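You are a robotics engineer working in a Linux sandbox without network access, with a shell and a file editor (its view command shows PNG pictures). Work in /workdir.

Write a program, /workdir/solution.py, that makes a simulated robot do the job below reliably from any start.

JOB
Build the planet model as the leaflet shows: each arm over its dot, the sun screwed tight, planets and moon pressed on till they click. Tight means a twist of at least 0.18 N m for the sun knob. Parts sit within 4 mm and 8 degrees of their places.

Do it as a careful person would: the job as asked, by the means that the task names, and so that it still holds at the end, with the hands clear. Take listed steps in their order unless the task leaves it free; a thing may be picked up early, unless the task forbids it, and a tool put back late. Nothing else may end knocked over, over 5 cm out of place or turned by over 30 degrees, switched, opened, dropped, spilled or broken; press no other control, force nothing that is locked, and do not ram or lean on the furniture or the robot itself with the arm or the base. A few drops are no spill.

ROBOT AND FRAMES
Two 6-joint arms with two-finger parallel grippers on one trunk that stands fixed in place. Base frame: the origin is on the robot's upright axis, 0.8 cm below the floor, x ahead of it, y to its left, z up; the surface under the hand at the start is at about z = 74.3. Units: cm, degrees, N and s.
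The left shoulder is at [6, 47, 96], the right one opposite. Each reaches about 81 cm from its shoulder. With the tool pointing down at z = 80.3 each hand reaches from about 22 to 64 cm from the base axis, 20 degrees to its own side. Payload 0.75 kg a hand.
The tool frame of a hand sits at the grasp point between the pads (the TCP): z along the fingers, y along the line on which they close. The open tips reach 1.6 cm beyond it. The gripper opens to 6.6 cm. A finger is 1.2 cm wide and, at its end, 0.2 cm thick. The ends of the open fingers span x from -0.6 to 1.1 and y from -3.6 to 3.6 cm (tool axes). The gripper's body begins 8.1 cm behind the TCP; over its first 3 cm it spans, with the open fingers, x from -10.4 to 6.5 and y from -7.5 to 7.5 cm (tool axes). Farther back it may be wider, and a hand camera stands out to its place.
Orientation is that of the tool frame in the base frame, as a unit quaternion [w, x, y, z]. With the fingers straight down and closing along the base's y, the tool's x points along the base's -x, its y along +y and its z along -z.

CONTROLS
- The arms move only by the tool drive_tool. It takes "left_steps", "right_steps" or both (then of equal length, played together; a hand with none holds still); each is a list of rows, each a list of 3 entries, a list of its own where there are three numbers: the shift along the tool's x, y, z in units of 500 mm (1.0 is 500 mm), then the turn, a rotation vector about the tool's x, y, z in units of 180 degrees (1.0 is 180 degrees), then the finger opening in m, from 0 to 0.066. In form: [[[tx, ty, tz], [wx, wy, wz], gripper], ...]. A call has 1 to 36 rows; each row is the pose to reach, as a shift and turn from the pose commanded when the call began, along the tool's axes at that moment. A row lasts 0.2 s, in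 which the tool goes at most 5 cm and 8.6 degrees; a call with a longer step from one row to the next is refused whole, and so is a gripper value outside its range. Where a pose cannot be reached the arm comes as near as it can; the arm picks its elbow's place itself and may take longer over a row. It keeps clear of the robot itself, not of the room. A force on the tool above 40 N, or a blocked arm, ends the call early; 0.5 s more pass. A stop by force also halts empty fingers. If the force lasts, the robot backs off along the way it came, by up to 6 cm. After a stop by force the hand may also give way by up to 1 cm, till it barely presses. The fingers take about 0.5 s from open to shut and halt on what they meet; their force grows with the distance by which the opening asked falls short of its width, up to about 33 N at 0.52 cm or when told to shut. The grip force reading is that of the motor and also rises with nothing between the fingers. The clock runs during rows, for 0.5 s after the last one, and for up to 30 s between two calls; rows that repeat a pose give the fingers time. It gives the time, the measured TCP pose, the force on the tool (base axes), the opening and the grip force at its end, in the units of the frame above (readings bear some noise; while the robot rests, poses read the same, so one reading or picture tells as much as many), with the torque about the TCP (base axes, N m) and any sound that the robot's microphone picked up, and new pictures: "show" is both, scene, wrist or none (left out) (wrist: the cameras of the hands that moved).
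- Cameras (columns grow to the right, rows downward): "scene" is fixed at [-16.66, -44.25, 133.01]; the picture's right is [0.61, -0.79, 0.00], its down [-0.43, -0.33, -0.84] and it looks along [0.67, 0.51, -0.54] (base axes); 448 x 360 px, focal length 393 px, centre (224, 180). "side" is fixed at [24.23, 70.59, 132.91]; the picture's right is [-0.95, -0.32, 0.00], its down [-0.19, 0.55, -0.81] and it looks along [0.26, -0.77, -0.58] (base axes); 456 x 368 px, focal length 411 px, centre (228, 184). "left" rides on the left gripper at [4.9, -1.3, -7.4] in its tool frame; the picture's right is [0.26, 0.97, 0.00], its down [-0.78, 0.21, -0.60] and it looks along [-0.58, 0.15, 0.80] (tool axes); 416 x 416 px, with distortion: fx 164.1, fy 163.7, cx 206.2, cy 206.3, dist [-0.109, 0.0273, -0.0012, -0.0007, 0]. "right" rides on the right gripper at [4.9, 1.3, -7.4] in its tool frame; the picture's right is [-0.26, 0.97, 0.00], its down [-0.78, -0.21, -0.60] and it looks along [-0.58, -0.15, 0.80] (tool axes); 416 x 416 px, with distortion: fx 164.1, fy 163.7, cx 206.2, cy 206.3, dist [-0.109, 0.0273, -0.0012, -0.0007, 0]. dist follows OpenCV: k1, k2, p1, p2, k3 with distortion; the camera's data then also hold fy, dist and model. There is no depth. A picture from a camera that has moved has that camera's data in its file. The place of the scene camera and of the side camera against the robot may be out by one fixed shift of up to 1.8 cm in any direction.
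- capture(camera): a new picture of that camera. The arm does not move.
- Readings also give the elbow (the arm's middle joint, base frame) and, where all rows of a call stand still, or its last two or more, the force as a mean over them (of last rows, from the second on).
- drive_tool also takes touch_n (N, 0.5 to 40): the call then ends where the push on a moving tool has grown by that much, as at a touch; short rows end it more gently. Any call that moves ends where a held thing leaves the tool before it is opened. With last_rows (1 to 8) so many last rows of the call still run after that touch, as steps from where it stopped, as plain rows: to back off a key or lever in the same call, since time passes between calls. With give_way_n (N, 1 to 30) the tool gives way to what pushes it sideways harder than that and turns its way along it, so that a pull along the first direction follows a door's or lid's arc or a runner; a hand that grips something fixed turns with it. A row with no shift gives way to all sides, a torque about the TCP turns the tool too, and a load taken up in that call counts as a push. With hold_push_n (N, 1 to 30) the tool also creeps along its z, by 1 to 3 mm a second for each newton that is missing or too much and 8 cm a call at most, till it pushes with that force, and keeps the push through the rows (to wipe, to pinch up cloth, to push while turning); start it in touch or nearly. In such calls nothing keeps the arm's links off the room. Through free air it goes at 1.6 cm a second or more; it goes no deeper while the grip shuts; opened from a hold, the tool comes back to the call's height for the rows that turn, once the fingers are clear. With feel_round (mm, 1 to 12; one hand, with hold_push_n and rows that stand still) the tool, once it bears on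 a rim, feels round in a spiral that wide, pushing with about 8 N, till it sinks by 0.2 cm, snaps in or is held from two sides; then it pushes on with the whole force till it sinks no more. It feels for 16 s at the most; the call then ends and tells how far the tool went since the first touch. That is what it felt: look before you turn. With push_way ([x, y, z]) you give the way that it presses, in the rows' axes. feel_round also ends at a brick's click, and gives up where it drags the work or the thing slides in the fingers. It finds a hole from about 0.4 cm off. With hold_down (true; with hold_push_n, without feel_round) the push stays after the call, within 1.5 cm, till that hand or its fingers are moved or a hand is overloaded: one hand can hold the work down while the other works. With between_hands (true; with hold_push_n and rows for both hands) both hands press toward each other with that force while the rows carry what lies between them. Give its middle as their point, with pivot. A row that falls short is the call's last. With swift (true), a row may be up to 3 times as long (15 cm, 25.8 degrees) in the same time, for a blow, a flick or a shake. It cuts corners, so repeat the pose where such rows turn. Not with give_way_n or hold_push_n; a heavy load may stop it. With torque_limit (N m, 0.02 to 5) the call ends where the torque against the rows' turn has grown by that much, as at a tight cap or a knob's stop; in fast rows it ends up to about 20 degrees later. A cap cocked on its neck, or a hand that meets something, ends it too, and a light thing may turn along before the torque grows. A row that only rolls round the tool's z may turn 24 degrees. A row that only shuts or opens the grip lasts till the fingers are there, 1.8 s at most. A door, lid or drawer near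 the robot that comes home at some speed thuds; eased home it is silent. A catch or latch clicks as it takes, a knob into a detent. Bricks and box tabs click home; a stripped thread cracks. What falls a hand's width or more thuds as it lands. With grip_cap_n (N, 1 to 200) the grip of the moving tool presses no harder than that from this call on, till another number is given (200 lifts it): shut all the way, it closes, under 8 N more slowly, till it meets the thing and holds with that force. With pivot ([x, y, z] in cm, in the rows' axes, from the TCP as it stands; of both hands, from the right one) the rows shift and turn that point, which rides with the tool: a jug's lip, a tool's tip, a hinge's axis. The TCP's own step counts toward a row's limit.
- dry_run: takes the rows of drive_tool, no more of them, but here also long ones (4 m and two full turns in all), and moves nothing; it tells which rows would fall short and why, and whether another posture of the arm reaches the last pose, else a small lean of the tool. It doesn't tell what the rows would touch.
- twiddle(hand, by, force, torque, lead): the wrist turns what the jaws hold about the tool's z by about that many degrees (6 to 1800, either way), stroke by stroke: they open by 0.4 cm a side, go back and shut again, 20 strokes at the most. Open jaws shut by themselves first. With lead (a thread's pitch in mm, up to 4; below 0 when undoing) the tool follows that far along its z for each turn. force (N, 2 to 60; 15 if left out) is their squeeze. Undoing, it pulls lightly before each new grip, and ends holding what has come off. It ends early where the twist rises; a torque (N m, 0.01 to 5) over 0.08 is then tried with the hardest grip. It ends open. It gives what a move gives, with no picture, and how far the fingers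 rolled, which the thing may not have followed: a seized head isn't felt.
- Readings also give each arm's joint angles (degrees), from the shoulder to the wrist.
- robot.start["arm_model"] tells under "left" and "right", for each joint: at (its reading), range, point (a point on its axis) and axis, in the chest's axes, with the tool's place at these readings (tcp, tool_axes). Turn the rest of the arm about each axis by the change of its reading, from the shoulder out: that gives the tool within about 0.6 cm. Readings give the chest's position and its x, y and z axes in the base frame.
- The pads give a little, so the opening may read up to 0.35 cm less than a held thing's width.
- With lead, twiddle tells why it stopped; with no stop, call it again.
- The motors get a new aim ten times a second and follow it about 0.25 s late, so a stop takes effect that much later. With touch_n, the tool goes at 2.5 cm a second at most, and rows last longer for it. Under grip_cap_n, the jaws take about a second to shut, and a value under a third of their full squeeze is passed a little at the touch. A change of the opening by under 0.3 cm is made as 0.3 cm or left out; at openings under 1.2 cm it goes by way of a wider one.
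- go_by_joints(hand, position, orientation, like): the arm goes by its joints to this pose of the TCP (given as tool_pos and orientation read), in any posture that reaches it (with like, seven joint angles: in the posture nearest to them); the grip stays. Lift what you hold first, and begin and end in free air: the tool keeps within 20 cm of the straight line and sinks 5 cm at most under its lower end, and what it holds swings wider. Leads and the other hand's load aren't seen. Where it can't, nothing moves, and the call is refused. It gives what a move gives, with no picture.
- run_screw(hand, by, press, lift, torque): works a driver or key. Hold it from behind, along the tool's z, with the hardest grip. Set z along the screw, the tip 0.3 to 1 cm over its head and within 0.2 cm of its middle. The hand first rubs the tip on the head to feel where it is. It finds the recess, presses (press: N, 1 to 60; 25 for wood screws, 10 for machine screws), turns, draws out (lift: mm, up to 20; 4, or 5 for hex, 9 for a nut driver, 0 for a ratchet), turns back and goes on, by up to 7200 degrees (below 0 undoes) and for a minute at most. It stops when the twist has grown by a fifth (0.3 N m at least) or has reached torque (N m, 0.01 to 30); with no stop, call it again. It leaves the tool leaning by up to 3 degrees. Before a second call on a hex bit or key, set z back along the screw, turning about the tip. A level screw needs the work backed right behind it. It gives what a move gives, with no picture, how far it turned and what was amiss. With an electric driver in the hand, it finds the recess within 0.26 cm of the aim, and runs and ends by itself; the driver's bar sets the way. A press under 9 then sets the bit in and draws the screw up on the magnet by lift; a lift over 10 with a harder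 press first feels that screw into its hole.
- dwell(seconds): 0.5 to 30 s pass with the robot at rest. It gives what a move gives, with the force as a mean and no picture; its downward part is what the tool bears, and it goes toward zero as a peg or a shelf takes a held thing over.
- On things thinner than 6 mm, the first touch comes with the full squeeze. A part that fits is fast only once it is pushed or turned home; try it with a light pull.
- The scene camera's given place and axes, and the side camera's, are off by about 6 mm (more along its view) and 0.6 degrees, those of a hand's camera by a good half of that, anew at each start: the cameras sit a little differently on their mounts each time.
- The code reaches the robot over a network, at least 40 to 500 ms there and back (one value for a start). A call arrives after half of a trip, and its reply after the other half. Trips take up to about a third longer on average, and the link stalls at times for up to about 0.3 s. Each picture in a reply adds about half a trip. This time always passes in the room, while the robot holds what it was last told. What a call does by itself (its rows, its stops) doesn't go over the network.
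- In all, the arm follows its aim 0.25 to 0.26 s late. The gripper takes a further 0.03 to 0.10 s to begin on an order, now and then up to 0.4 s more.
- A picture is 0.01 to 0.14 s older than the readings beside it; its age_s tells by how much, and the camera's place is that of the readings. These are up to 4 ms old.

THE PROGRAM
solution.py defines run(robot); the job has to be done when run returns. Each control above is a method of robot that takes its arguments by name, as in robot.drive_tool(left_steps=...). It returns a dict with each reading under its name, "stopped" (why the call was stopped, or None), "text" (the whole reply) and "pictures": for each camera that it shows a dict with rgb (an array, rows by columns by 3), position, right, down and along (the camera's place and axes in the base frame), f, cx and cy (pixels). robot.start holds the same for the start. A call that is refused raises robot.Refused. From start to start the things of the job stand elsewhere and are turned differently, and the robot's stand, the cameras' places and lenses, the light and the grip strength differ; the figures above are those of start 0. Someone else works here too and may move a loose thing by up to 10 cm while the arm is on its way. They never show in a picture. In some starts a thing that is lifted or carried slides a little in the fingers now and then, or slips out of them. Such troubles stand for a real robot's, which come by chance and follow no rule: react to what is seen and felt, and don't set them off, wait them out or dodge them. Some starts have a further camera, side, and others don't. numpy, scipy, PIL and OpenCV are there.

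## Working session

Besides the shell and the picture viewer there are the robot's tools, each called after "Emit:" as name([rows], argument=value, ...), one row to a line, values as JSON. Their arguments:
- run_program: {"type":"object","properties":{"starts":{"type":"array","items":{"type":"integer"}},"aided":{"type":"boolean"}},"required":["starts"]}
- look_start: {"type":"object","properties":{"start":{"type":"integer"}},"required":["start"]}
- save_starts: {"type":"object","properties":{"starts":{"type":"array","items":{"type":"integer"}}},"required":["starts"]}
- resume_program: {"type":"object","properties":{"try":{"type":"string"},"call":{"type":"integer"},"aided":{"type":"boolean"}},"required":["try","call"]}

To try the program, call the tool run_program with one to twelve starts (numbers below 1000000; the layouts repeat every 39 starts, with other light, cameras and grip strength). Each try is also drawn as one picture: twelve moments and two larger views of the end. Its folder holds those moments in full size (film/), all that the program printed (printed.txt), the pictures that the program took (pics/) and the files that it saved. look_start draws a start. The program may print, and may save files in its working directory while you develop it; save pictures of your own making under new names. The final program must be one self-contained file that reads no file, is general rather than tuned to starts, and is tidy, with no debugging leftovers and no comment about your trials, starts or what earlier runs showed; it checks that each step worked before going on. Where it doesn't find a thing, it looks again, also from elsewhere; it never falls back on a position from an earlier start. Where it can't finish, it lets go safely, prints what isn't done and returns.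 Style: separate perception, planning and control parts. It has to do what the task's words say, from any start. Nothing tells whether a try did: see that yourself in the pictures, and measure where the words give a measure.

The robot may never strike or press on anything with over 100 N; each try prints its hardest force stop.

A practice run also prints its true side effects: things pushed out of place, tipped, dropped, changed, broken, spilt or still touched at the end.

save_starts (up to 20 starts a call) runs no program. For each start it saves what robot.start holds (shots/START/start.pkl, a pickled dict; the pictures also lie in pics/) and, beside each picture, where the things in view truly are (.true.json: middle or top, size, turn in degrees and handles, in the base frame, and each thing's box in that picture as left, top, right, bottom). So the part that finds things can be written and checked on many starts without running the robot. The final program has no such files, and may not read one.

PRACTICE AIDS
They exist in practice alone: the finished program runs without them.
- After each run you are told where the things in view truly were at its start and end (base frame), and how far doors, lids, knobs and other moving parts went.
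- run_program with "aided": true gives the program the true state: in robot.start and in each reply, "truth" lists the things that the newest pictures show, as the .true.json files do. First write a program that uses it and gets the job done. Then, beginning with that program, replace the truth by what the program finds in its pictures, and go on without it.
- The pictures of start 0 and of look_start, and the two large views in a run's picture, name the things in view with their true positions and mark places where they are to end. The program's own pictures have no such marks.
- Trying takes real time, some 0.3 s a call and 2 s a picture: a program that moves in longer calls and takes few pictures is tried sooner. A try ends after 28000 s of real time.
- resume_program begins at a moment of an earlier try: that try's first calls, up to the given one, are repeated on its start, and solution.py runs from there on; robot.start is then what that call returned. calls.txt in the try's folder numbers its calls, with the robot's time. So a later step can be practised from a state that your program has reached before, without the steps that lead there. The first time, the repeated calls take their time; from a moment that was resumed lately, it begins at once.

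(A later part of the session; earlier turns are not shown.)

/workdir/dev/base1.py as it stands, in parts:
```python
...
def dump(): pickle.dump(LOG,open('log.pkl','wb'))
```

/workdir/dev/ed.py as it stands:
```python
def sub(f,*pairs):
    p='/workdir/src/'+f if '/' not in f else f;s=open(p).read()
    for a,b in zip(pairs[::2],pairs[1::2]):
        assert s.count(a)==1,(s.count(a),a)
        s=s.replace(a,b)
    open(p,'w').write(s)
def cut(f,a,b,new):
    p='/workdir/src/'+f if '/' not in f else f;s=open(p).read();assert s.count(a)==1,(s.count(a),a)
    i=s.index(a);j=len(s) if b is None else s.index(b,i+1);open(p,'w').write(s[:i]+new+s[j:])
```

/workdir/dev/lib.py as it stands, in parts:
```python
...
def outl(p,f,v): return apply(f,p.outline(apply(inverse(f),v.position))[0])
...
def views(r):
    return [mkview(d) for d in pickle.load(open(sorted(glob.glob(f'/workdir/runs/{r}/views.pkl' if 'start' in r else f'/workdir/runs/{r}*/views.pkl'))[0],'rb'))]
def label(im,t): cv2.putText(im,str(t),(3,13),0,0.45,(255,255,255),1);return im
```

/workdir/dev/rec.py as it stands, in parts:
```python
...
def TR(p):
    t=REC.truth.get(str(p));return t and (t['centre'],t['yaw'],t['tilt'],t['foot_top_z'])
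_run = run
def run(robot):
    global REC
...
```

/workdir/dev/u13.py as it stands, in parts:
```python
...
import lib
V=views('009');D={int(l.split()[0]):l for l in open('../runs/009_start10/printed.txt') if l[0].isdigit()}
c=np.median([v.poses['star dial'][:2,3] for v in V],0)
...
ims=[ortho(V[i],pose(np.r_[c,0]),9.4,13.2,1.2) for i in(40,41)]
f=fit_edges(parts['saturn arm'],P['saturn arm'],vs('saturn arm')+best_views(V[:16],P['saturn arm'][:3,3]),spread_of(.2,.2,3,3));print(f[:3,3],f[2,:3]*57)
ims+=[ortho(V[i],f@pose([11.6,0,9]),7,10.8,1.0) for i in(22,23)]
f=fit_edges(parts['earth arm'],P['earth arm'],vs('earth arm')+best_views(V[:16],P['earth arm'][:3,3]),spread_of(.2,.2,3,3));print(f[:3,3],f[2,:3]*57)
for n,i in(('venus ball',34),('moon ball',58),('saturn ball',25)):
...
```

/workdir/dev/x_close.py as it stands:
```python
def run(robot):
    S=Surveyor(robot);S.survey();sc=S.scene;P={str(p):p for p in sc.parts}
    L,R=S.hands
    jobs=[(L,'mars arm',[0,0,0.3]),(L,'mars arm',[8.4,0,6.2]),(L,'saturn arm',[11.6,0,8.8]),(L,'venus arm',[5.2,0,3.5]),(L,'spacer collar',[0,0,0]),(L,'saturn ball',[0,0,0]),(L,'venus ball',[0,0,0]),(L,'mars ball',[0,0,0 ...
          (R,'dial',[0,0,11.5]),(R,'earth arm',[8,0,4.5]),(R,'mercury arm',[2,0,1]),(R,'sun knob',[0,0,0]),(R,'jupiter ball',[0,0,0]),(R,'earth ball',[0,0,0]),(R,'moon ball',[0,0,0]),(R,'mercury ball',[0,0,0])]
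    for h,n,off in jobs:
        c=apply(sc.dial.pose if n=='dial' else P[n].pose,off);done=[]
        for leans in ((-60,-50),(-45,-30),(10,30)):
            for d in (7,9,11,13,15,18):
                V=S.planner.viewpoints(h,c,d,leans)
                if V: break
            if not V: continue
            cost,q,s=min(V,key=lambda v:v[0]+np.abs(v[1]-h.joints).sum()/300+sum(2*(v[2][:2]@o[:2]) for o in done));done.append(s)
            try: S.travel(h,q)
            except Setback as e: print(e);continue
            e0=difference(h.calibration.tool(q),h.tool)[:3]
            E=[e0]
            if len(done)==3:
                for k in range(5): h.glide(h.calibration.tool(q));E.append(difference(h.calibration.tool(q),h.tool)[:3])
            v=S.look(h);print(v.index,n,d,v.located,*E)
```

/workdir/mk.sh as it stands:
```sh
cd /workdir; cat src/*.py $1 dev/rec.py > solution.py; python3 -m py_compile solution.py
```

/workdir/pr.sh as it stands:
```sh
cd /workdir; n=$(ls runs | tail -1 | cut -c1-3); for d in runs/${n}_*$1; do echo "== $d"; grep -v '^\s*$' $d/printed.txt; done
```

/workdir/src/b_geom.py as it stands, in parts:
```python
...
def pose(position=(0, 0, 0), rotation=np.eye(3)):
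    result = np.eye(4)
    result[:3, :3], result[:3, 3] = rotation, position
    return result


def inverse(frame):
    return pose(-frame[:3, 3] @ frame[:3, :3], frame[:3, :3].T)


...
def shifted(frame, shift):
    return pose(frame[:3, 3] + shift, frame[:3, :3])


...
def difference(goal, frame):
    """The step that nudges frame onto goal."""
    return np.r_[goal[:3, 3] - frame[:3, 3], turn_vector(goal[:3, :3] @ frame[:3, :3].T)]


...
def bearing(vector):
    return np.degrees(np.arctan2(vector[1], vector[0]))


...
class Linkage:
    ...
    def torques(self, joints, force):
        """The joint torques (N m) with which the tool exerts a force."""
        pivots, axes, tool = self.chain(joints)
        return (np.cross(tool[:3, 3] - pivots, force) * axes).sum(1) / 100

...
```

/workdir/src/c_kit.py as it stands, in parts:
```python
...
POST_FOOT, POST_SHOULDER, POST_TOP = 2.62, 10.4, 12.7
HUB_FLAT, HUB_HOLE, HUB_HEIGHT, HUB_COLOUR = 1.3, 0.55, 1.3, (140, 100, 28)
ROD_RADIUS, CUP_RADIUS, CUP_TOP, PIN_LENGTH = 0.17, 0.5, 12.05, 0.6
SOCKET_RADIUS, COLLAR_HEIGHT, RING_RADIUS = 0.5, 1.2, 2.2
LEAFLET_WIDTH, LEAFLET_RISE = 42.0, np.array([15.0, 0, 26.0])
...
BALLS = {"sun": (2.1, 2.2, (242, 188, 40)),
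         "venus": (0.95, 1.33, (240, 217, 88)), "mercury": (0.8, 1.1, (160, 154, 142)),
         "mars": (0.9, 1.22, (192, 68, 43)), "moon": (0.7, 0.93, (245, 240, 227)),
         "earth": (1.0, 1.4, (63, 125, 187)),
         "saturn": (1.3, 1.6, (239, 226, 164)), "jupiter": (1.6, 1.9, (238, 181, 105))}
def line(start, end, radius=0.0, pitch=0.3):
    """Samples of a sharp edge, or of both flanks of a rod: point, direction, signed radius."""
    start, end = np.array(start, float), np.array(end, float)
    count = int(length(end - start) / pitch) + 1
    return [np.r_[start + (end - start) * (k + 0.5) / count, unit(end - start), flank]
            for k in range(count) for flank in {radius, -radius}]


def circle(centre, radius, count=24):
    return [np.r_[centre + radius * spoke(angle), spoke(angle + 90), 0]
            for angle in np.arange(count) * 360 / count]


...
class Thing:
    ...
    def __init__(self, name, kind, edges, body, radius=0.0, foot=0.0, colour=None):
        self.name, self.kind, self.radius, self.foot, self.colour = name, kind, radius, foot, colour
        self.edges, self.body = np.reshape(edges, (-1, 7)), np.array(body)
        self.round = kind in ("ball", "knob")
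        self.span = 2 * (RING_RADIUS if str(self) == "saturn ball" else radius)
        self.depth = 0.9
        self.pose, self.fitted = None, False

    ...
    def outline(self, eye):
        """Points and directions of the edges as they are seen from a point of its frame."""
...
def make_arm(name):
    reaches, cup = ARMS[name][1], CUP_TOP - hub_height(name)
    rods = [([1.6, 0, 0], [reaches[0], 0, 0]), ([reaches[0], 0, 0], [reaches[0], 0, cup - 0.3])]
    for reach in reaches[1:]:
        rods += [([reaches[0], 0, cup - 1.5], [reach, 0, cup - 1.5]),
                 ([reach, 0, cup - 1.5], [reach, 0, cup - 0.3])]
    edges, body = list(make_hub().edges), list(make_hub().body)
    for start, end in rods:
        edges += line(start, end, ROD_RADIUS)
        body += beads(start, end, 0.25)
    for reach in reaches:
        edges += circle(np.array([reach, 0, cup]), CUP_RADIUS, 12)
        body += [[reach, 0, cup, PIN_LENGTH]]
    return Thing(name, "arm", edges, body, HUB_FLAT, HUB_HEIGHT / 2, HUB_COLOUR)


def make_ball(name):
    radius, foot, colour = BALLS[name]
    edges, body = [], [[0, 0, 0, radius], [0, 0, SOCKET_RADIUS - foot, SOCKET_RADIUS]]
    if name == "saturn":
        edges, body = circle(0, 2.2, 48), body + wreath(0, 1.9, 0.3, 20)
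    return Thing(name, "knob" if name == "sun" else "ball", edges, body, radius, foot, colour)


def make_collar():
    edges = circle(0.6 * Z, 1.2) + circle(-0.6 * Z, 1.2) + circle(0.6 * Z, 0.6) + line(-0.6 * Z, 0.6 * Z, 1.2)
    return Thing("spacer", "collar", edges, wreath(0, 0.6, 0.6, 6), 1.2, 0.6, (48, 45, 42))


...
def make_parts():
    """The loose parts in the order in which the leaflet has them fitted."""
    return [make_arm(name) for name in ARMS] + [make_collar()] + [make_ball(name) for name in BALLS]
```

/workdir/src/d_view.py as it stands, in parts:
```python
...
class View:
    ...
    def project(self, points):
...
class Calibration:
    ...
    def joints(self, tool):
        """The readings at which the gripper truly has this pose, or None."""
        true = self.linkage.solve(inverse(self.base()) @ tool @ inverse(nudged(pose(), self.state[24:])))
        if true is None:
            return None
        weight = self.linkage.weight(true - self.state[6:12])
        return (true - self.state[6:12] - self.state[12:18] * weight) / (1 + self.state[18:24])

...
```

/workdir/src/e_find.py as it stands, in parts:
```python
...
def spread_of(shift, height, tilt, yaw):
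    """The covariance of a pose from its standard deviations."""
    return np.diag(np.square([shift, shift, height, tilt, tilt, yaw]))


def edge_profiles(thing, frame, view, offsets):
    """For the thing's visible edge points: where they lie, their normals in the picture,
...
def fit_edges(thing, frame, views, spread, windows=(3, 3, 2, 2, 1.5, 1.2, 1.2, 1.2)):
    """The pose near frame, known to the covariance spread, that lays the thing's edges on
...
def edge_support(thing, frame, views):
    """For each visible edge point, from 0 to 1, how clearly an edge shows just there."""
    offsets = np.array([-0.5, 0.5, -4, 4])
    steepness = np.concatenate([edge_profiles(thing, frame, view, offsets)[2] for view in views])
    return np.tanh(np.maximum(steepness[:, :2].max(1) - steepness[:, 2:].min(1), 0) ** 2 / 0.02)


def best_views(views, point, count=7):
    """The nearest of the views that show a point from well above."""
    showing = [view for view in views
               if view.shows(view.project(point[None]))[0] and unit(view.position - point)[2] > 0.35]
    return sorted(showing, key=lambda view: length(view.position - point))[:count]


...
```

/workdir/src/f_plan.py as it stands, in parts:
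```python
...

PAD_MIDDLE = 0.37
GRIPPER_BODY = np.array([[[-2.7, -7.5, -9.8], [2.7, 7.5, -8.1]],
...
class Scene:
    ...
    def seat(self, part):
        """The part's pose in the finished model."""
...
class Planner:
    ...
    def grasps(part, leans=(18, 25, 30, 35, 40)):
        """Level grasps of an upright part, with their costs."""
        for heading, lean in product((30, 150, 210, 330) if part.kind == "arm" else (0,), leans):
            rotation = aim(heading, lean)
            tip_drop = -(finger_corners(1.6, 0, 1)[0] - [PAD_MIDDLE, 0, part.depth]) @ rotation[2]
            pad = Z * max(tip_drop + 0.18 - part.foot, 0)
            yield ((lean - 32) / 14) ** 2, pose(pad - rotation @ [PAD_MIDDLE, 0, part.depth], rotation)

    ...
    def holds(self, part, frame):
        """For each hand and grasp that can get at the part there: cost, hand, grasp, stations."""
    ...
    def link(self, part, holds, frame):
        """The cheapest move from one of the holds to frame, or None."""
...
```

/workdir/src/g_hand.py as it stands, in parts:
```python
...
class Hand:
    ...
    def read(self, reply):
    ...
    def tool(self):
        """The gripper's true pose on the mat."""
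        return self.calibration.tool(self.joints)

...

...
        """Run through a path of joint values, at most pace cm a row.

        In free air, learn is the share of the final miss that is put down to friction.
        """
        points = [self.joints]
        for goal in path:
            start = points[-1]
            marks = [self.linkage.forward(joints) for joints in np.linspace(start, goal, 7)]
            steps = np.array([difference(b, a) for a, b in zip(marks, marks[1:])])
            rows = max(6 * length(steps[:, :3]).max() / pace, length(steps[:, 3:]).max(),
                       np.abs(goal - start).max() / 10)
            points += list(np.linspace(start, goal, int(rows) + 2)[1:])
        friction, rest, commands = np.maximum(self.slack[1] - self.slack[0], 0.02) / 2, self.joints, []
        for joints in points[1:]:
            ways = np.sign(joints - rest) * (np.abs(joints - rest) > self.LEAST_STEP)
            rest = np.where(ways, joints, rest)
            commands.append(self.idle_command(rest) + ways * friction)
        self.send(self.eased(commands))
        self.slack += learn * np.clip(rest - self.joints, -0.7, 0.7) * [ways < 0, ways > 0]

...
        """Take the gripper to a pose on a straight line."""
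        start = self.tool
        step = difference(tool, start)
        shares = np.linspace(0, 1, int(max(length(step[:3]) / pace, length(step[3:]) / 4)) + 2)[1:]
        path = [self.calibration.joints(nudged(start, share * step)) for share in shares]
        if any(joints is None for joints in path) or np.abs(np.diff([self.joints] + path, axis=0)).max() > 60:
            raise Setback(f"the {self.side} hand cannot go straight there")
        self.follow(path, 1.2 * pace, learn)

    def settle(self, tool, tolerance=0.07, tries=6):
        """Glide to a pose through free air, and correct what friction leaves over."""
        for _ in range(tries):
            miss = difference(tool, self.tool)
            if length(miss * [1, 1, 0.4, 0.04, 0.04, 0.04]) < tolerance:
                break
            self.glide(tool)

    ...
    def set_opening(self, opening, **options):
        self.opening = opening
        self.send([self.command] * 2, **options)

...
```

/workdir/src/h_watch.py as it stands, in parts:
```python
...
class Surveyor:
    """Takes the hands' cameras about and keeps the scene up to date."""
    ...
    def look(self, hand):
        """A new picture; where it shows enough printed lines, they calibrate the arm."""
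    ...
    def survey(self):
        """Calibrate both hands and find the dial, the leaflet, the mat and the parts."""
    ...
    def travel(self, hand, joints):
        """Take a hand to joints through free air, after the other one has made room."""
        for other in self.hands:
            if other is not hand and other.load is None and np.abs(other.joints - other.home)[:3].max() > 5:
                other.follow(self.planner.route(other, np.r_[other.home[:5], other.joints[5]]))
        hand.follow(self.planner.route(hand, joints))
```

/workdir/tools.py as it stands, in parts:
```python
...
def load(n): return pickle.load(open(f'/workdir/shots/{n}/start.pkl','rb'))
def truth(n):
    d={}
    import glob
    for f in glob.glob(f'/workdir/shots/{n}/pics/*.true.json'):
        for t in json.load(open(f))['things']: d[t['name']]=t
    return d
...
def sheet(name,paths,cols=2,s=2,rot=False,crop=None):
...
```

View /workdir/tmp/a.png

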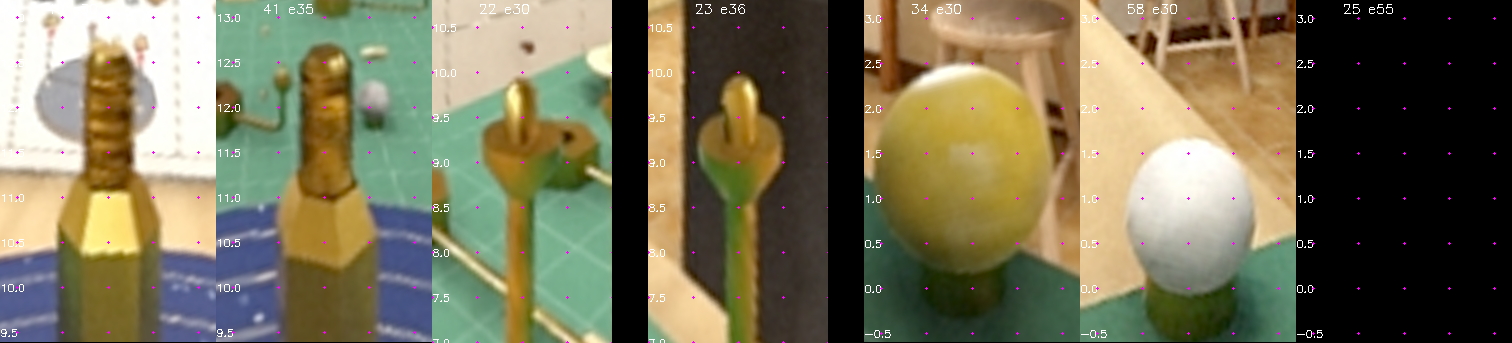

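View /workdir/tmp/b.png

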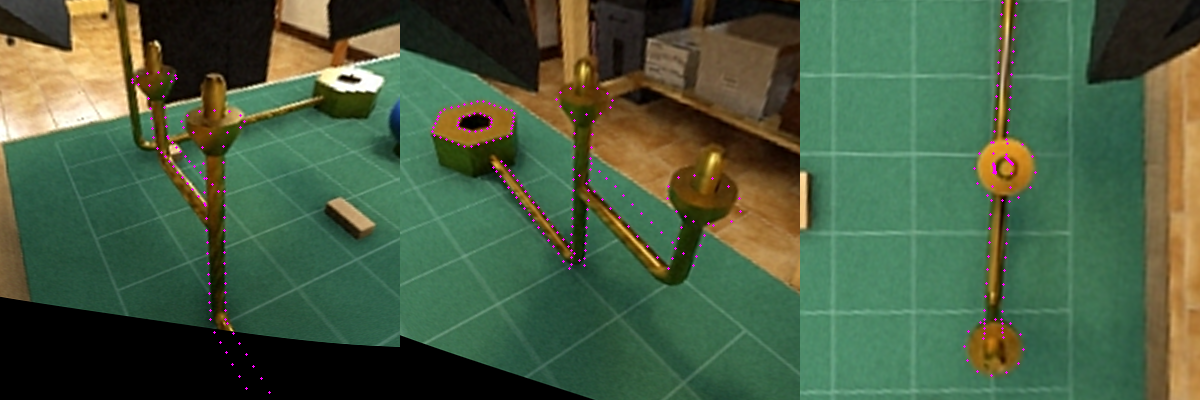

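```bash
cd /workdir/dev && python3 - <<'EOF'
from ed import *
sub('c_kit.py','ROD_RADIUS, CUP_RADIUS, CUP_TOP, PIN_LENGTH = 0.17, 0.5, 12.05, 0.6','ROD_RADIUS, BRANCH_DROP, CUP_RADIUS, CUP_TOP, PIN_LENGTH = 0.15, 2.3, 0.45, 11.95, 0.7\nDZ=0;DX=0;DM=0;CH=.6;CR=1.2;RZ=0',
'[reaches[0], 0, cup - 1.5], [reach, 0, cup - 1.5]','[reaches[0], 0, cup - BRANCH_DROP], [reach, 0, cup - BRANCH_DROP]','([reach, 0, cup - 1.5], [reach, 0, cup - 0.3])','([reach, 0, cup - BRANCH_DROP], [reach, 0, cup - 0.6])',
'rods = [([1.6, 0, 0], [reaches[0], 0, 0]), ([reaches[0], 0, 0], [reaches[0], 0, cup - 0.3])]','reaches=[r+d for r,d in zip(reaches,(DX,DM))]\n    rods = [([1.6, 0, DZ], [reaches[0], 0, DZ]), ([reaches[0], 0, 0], [reaches[0], 0, cup - 0.6])]',
'circle(0, 2.2, 48)','circle(RZ*Z, RING_RADIUS, 48)','circle(0.6 * Z, 1.2) + circle(-0.6 * Z, 1.2) + circle(0.6 * Z, 0.6) + line(-0.6 * Z, 0.6 * Z, 1.2)','circle(0.6 * Z, CR) + circle(-0.6 * Z, CR) + circle(0.6 * Z, CH) + line(-0.6 * Z, 0.6 * Z, CR)')
EOF
cat > u14.py <<'EOF'
from lib import *
import lib
V=views('009');D={int(l.split()[0]):l for l in open('../runs/009_start10/printed.txt') if l[0].isdigit()};P=V[-1].poses
def vs(n): return [v for v in V[16:] if n in D[v.index] and v.located]
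def mk(n): return lib.make_arm(n.split()[0]) if 'arm' in n else lib.make_collar() if 'collar' in n else lib.make_ball(n.split()[0])
def score(n):
    p=mk(n);W=vs(n)+(best_views(V[:16],P[n][:3,3],2));P[n]=fit_edges(p,P[n],W,spread_of(.3,.3,3 if 'arm' in n else .01,3),(2,1.5,1.2,1.2,1.2,1.2))
    return sum(np.tanh(edge_profiles(p,P[n],v,np.array([0.]))[2]/.6).sum() for v in W)/len(p.outline(Z*9)[0])
def scan(key,vals,names):
    S=[]
    for x in vals: setattr(lib,key,x);S.append([score(n) for n in names])
    S=ndimage.gaussian_filter1d(np.array(S),.8,axis=0);b=vals[S.sum(1).argmax()];setattr(lib,key,b);print(key,round(b,3),vals[S.argmax(0)])
A=['saturn arm','mars arm','earth arm','venus arm','mercury arm'];r=np.arange
scan('BRANCH_DROP',r(1.9,2.8,.05),A[2:3]);scan('DZ',r(-.3,.3,.05),A);scan('CUP_TOP',r(11.6,12.3,.05),A);scan('CUP_RADIUS',r(.38,.55,.02),A);scan('DX',r(-.2,.2,.03),A);scan('DM',r(-.2,.3,.03),A[2:3])
scan('HUB_FLAT',r(1.22,1.38,.015),A);scan('HUB_HOLE',r(.45,.65,.015),A);scan('ROD_RADIUS',r(.11,.2,.01),A);scan('DZ',r(-.3,.3,.03),A);scan('CUP_TOP',r(11.6,12.3,.04),A);scan('BRANCH_DROP',r(1.9,2.8,.05),A[2:3])
for n in A: score(n);print(n,P[n][2,3].round(2),P[n][2,:2]*57.3,V[-1].truth[n]['tilt'])
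scan('CR',r(1.1,1.3,.015),['spacer collar']);scan('CH',r(.5,.75,.015),['spacer collar']);print(P['spacer collar'][2,3])
scan('RZ',r(-.2,.3,.03),['saturn ball']);scan('RING_RADIUS',r(2.1,2.4,.02),['saturn ball'])
for b,(R,f,c) in list(BALLS.items()):
    n=str(make_ball(b));S=[];vals=R+r(-.14,.15,.02)
    for x in vals: BALLS[b]=(x,f,c);S.append((score(n),P[n][2,3]))
    k=np.argmax(S,0)[0];print(b,vals[k].round(2),S[k][1].round(2),S[7][1].round(2),V[-1].truth[n]['size'])
EOF
python3 u14.py
```

```text
BRANCH_DROP 2.2 [2.2]
DZ -0.05 [-0.05 -0.05 -0.   -0.05 -0.05]
CUP_TOP 11.95 [11.95 11.95 11.9  11.95 11.9 ]
CUP_RADIUS 0.44 [0.46 0.44 0.44 0.44 0.46]
DX 0.01 [ 0.01 -0.02 -0.02  0.01  0.01]
DM 0.04 [0.04]
HUB_FLAT 1.31 [1.31 1.31 1.31 1.31 1.31]
HUB_HOLE 0.51 [0.48 0.48 0.53 0.48 0.53]
ROD_RADIUS 0.15 [0.15 0.14 0.16 0.15 0.15]
DZ -0.03 [-0.03 -0.06 -0.03 -0.03 -0.03]
CUP_TOP 11.96 [11.96 11.96 11.88 11.96 11.92]
BRANCH_DROP 2.2 [2.2]
saturn arm 0.65 [-0.55 -0.02] 1
mars arm 0.64 [0.13 0.13] 0
earth arm 0.76 [-5.62 -0.16] 6
venus arm 0.63 [0.09 0.05] 0
mercury arm 0.63 [-1.72 -0.11] 0
CR 1.19 [1.19]
CH 0.59 [0.59]
0.5170281334384451
RZ 0.19 [0.19]
RING_RADIUS 2.22 [2.22]
sun 2.1 2.34 2.34 [4.2, 4.2, 4.3]
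venus 1.01 1.36 1.43 [1.9, 1.9, 2.3]
mercury 0.8 1.13 1.13 [1.6, 1.6, 1.9]
mars 0.88 1.27 1.26 [1.8, 1.8, 2.1]
moon 0.7 1.07 1.07 [1.4, 1.4, 1.6]
earth 1.04 1.44 1.47 [2.0, 2.0, 2.4]
saturn 1.34 1.64 1.67 [4.4, 4.4, 2.9]
jupiter 1.6 2.02 2.02 [3.2, 3.2, 3.5]
```

```bash
cd /workdir/dev && python3 - <<'EOF'
from ed import *
sub('c_kit.py','0.15, 2.3, 0.45, 11.95, 0.7\nDZ=0;DX=0;DM=0;CH=.6;CR=1.2;RZ=0','0.15, 2.2, 0.45, 11.94, 0.7',
'reaches=[r+d for r,d in zip(reaches,(DX,DM))]\n    rods = [([1.6, 0, DZ], [reaches[0], 0, DZ])','rods = [([1.6, 0, 0], [reaches[0], 0, 0])','circle(RZ*Z, RING','circle(0 * Z, RING',
'circle(0.6 * Z, CR) + circle(-0.6 * Z, CR) + circle(0.6 * Z, CH) + line(-0.6 * Z, 0.6 * Z, CR)','circle(0.6 * Z, 1.2) + circle(-0.6 * Z, 1.2) + circle(0.6 * Z, 0.6) + line(-0.6 * Z, 0.6 * Z, 1.2)','1.3, 0.55, 1.3','1.3, 0.52, 1.3')
sub('f_plan.py','''        for heading, lean in product((30, 150, 210, 330) if part.kind == "arm" else (0,), leans):
''','''        for heading, lean in product((-150, -60, -30, 0, 30, 60, 150, 180) if part.kind == "arm" else (0,), leans):
            on_corners = part.kind == "arm" and heading % 60 == 0
''','yield ((lean - 32) / 14) ** 2, pose','yield ((lean - 32) / 14) ** 2 + CORNER_COST * on_corners, pose','PAD_MIDDLE = 0.37','PAD_MIDDLE, CORNER_COST = 0.37, 2.0')
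sub('g_hand.py','''    def follow(self, path, pace=3.0, learn=0.25):
        """Run through a path of joint values, at most pace cm a row.
''','''    def follow(self, path, pace=3.0, learn=0.25, push=(0, 0, 0)):
        """Run through a path of joint values, at most pace cm a row, exerting the force push.
''','''        friction, rest, commands = np.maximum''','''        points = [joints + self.COMPLIANCE * self.linkage.torques(joints, push) for joints in points]
        friction, rest, commands = np.maximum''',
'def glide(self, tool, pace=1.0, learn=0.25):','def glide(self, tool, pace=1.0, **manner):','self.follow(path, 1.2 * pace, learn)','self.follow(path, 1.2 * pace, **manner)')
EOF
cat > x_arm.py <<'EOF'

def in_axes(frame, deviations):
    axes=np.kron(np.eye(2),frame[:3,:3]);return axes@np.diag(np.square(deviations))@axes.T
def refit_hold(S,h,dev):
    v=S.look(h);tool=v.pose@inverse(h.mount)
    f=fit_edges(h.load,tool@h.hold,[v],in_axes(tool,dev),(5,4,3,3,2,2,1.5,1.2,1.2,1.2));new=inverse(tool)@f
    print('  v',v.index,v.located,'hold change',difference(new,h.hold),'sup %.2f'%edge_support(h.load,f,[v]).mean(),'z %.2f tilt'%f[2,3],f[:2,2]*57.3,TR(h.load));h.hold=new;h.load.pose=f
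    return v
def pick(S,p,m):
    h,g=m.hand,m.grasp;p.pose=m.source;V=[]
    print(p,h.side,'lean %.0f rel %.0f'%(np.degrees(np.arccos(-g[2,2])),bearing(g[:,2])))
    h.opening=p.span+1.2
    S.travel(h,h.calibration.joints(shifted(p.pose@g,Z*6)))
    for z in (5,1.5):
        h.glide(shifted(p.pose@g,Z*z));V.append(S.look(h));f=fit_edges(p,p.pose,V,spread_of(.3,.02,2 if p.kind=='arm' else .01,3));print('  fit',difference(f,p.pose));p.pose=f
        if p.kind!='arm': p.pose[2,3]=p.foot
    h.settle(p.pose@g);print('  at',difference(h.tool,p.pose@g),h.force)
    h.set_opening(0);print('  closed',h.width,h.reply[h.side+'_grasp_force'],difference(h.tool,p.pose@g))
    h.load,h.hold=p,inverse(h.tool)@p.pose;t=3 if p.kind=='arm' else .01
    refit_hold(S,h,[.1,.1,.1,t,t,t])
    h.glide(shifted(h.tool,Z*6));refit_hold(S,h,[.1,.1,.1,t,t,t])
def where(S,h,seat):
    f=h.tool@h.hold;return f'{difference(f,seat)} F{h.force} w{h.width} '+' '.join(l for l in h.reply['text'].split('\n') if 'sound' in l.lower())
def thread(S,p,m):
    h=m.hand;sc=S.scene;rel=inverse(sc.dial.pose)@m.target
    def at(z): s=sc.dial.pose@rel;s[2,3]=z+p.foot;return s@inverse(h.hold)
    S.travel(h,h.calibration.joints(at(POST_TOP+2)));t=3 if p.kind=='arm' else .01
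    refit_hold(S,h,[.1,.1,.1,t,t,t]);h.settle(at(POST_TOP+.3));refit_hold(S,h,[.05,.05,.05,t,t,t]);h.settle(at(POST_TOP+.2))
    z1=m.target[2,3]-p.foot
    for z in [11.6,10.9]+list(np.arange(10.2,z1+.3,-1.5))+[z1+.15,z1-.3]:
        h.glide(at(z),.4,learn=0.25*(z>11.5));print('  down %.1f'%(z-z1),where(S,h,sc.dial.pose@rel))
        if z in(11.6,10.2): refit_hold(S,h,[.05,.05,.05,t,t,t])
    refit_hold(S,h,[.1,.1,.1,t,t,t])
    h.follow([h.joints],learn=0)
    h.set_opening(p.span+1.2);h.load=None;h.glide(at(POST_TOP+2));p.pose=sc.dial.pose@rel;p.fitted=True;S.look(h);print('  end',TR(p),TR(sc.dial),sc.dial.pose[:2,3])
def run(robot):
    S=Surveyor(robot);S.survey();sc=S.scene;print(TR(sc.dial),sc.dial.pose[:2,3])
    for p in sc.parts[:7]:
        m=S.planner.link(p,S.planner.holds(p,p.pose),sc.seat(p))
        pick(S,p,m);thread(S,p,m)
    S.robot=None
    for h in S.hands: h.robot=None
    print('calls',len(REC.log)-1)
EOF
python3 - <<'EOF'
s=open('/workdir/dev/rec.py').read()
s=s.replace("_run = run\n",'''class _P(_pk.Pickler):
    def persistent_id(s,o):
        if o is REC: return 'REC'
        if isinstance(o,type) and globals().get(o.__name__) is o and o.__module__==__name__: return o.__name__
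class _U(_pk.Unpickler):
    def persistent_load(s,k): return globals()[k]
def SAVE(o,name):
    with open(f'ck_{name}.pkl','wb') as f: _P(f).dump(o)
    print('checkpoint',name,'call',sum(not isinstance(r,str) for _,_,r in REC.log)-1)
def LOAD(path): return _U(open(path,'rb')).load()
_run = run
''')
open('/workdir/dev/rec.py','w').write(s)
s=open('/workdir/dev/x_arm.py').read()
s=s[:s.index("    S.robot=None")].replace("        m=S.planner.link","        SAVE(S,p.name);m=S.planner.link")+"    SAVE(S,'sun')\n"
open('/workdir/dev/x_arm.py','w').write(s)
EOF
sh ../mk.sh dev/x_arm.py
```

```text
(no output)
```

Emit:
run_program(starts=[0], aided=true)

```text
start 0: the program ran to its end; ended at 139 s after 82 calls; force stops 0; side effects: none; picture: runs/011_start0/film.png
truly, at the start (base frame, cm): star dial middle [46.3, -3.0, 81.4], turned -95.0 degrees; saturn arm middle [32.8, 21.8, 80.1], turned -95.0 degrees; jupiter arm middle [29.0, -25.8, 79.4], turned -95.0 degrees; mars arm middle [43.3, 30.2, 78.8], turned 160.0 degrees; earth arm middle [35.0, -26.2, 78.1], turned -95.0 degrees; venus arm middle [43.9, 21.3, 77.5], turned -110.0 degrees; mercury arm middle [42.3, -31.0, 76.8], turned 100.0 degrees; spacer collar middle [51.9, 14.7, 75.7], turned 177.0 degrees; saturn ball middle [57.6, 28.4, 76.6], turned -136.0 degrees; jupiter ball middle [56.9, -23.8, 76.9], turned -107.0 degrees; mars ball middle [32.4, 32.2, 76.2], turned -6.0 degrees; earth ball middle [46.0, -19.3, 76.3], turned -1.0 degrees; moon ball middle [42.3, -18.1, 75.9], turned 75.0 degrees; venus ball middle [29.2, 11.1, 76.3], turned -83.0 degrees; mercury ball middle [29.8, -0.4, 76.1], turned -175.0 degrees; sun knob middle [30.5, -13.9, 77.3], turned -95.0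 degrees
truly, at the end (base frame, cm): star dial middle [46.4, -3.1, 81.4], turned -94.0 degrees; saturn arm middle [46.8, 2.4, 82.6], turned 86.0 degrees; jupiter arm middle [29.0, -25.8, 79.4], turned -95.0 degrees; mars arm middle [43.3, 30.2, 78.8], turned 160.0 degrees; earth arm middle [35.0, -26.2, 78.1], turned -95.0 degrees; venus arm middle [43.9, 21.3, 77.5], turned -110.0 degrees; mercury arm middle [42.3, -31.0, 76.8], turned 100.0 degrees; spacer collar middle [51.9, 14.7, 75.7], turned 177.0 degrees; saturn ball middle [57.6, 28.4, 76.6], turned -136.0 degrees; jupiter ball middle [56.9, -23.8, 76.9], turned -107.0 degrees; mars ball middle [32.4, 32.2, 76.2], turned -6.0 degrees; earth ball middle [46.0, -19.3, 76.3], turned -1.0 degrees; moon ball middle [42.3, -18.1, 75.9], turned 75.0 degrees; venus ball middle [29.2, 11.1, 76.3], turned -83.0 degrees; mercury ball middle [29.8, -0.4, 76.1], turned -175.0 degrees; sun knob middle [30.6, -13.9, 77.3], turned -95.0 degrees
```

```bash
cd /workdir && sh pr.sh | cut -c1-175 | sed 's/  */ /g' | head -75; sh pr.sh | tail -3
```

```text
== runs/011_start0
([46.3, -3.0, 81.4], -95.0, 0, [75.1, 87.8]) [-1.8 -1.97]
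checkpoint saturn call 36
saturn arm left lean 35 rel -150
 fit [-0.18 0.24 0. 0.28 -0.47 0.1 ]
 fit [ 0.01 0.01 0.02 0.79 -0.89 -0.07]
 at [ 0.03 0.08 0.15 0.16 0.23 -0.05] [ 4.4 -3.3 10. ]
 closed 2.52 33.1 [-0.18 -0.09 0.14 0.2 0.45 -0.44]
 v 18 False hold change [ 0.03 -0.17 -0.11 -1. 0.89 -1.1 ] sup 1.00 z 0.70 tilt [-0.39 -3.31] ([32.7, 21.6, 80.1], -94.0, 1, [75.0, 85.2])
 v 19 False hold change [ 0.03 -0.02 -0.03 -0.37 0.61 0.69] sup 1.00 z 6.57 tilt [-0.41 -3.69] ([32.8, 21.6, 85.9], -94.0, 1, [80.8, 91.0])
 v 20 True hold change [ 0.03 0. -0.03 0.16 0.18 -0.47] sup 1.00 z 14.83 tilt [-0.23 -0.02] ([46.5, 2.7, 94.6], 86.0, 3, [89.2, 100.0])
 v 21 True hold change [ 0. -0. -0.01 -0.03 0.08 -0.05] sup 1.00 z 13.45 tilt [ 0.29 -0.21] ([46.6, 2.2, 93.2], 85.0, 4, [87.8, 98.6])
 down 9.0 [ 0.01 -0.05 8.89 0.21 -0.1 -0.34] F[ 3.2 -2.4 3.1] w2.52 
 v 22 True hold change [ 0. -0. -0.01 -0.27 -0.07 0.09] sup 1.00 z 12.16 tilt [ 0.11 -0.21] ([46.7, 2.1, 91.9], 85.0, 4, [86.5, 97.3])
 down 8.3 [-0.07 -0.04 8.2 -0.03 0.09 0.02] F[-1.9 2.9 2.2] w2.52 
 down 7.6 [ 0. -0.03 7.51 -0.03 0.2 -0.19] F[ 1.7 -2.1 3.5] w2.52 
 v 23 True hold change [ 0.01 0.01 -0.01 0.41 0.15 0.21] sup 1.00 z 10.81 tilt [-0.25 -0.06] ([46.7, 2.1, 90.5], 85.0, 3, [85.2, 95.9])
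 down 6.1 [ 0.08 -0.11 6.98 -0.8 -0.62 0.14] F[-2.3 1.8 9.7] w2.52 
 down 4.6 [ 0.11 -0.13 5.34 -0.61 -0.55 0.12] F[-4. 5.9 7.8] w2.52 
 down 3.1 [ 0.09 -0.16 3.32 -0.46 -0.2 0.15] F[-6.4 6.1 4.3] w2.52 
 down 1.6 [ 0.08 -0.17 1.86 -0.56 -0.15 0.22] F[-1.9 1.5 3.5] w2.52 
 down 0.1 [ 0.14 -0.17 0.64 -0.37 -0.36 0.17] F[-8.5 7.9 6.6] w2.52 
 down -0.3 [ 0.1 -0.15 0.05 -0.37 -0.06 0.18] F[-10.2 12.3 5.1] w2.52 
 v 24 True hold change [ 0.05 -0.01 -0.07 0.06 -0.03 -0.76] sup 0.68 z 3.46 tilt [0.23 0.62] ([46.8, 2.0, 83.0], 85.0, 2, [77.8, 88.3])
 end ([46.8, 2.4, 82.6], 86.0, 2, [77.3, 87.8]) ([46.4, -3.1, 81.4], -94.0, 0, [75.1, 87.8]) [-1.65 -2.19]
checkpoint jupiter call 82
Traceback (most recent call last):
 File "solution.py", line 1363, in run
 try: _run(REC)
 ~~~~^^^^^
 File "solution.py", line 1321, in run
 pick(S,p,m);thread(S,p,m)
 ~~~~^^^^^^^
 File "solution.py", line 1291, in pick
 h,g=m.hand,m.grasp;p.pose=m.source;V=[]
 ^^^^^^
AttributeError: 'NoneType' object has no attribute 'hand'
CRASH
real 183 cpu 17 views 26
AttributeError: 'NoneType' object has no attribute 'hand'
CRASH
real 183 cpu 17 views 26
```

```bash
cd /workdir/dev && cat > show.py <<'EOF'
from lib import *
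V=views(sys.argv[1]);parts={str(p):p for p in make_parts()};ims=[];s=float(sys.argv[2])
for i in map(int,sys.argv[3:]):
    v=V[i];nx=V[min(i+1,len(V)-1)];im=cv2.resize(((v.rgb/255)**.8*255).astype(np.uint8),None,fx=s,fy=s,interpolation=cv2.INTER_CUBIC)
    for n,p in parts.items():
        f=v.pose@inverse(v.mount)@(nx.hold if nx.load==n else v.hold) if v.load==n else nx.poses[n]
        if f is None: continue
        for x,y in (v.project(outl(p,f,v))+.5)*s-.5:
            if abs(x)+abs(y)<1e4: cv2.circle(im,(int(round(x)),int(round(y))),0,(255,0,255))
    ims.append(label(im[:int(s*300)].copy(),f'{i} {v.by} {v.located}'))
sheet('a',ims,int(1560/416/s),1)
EOF
python3 show.py 011 1.85 17 18 20 21
```

```text
(no output)
```

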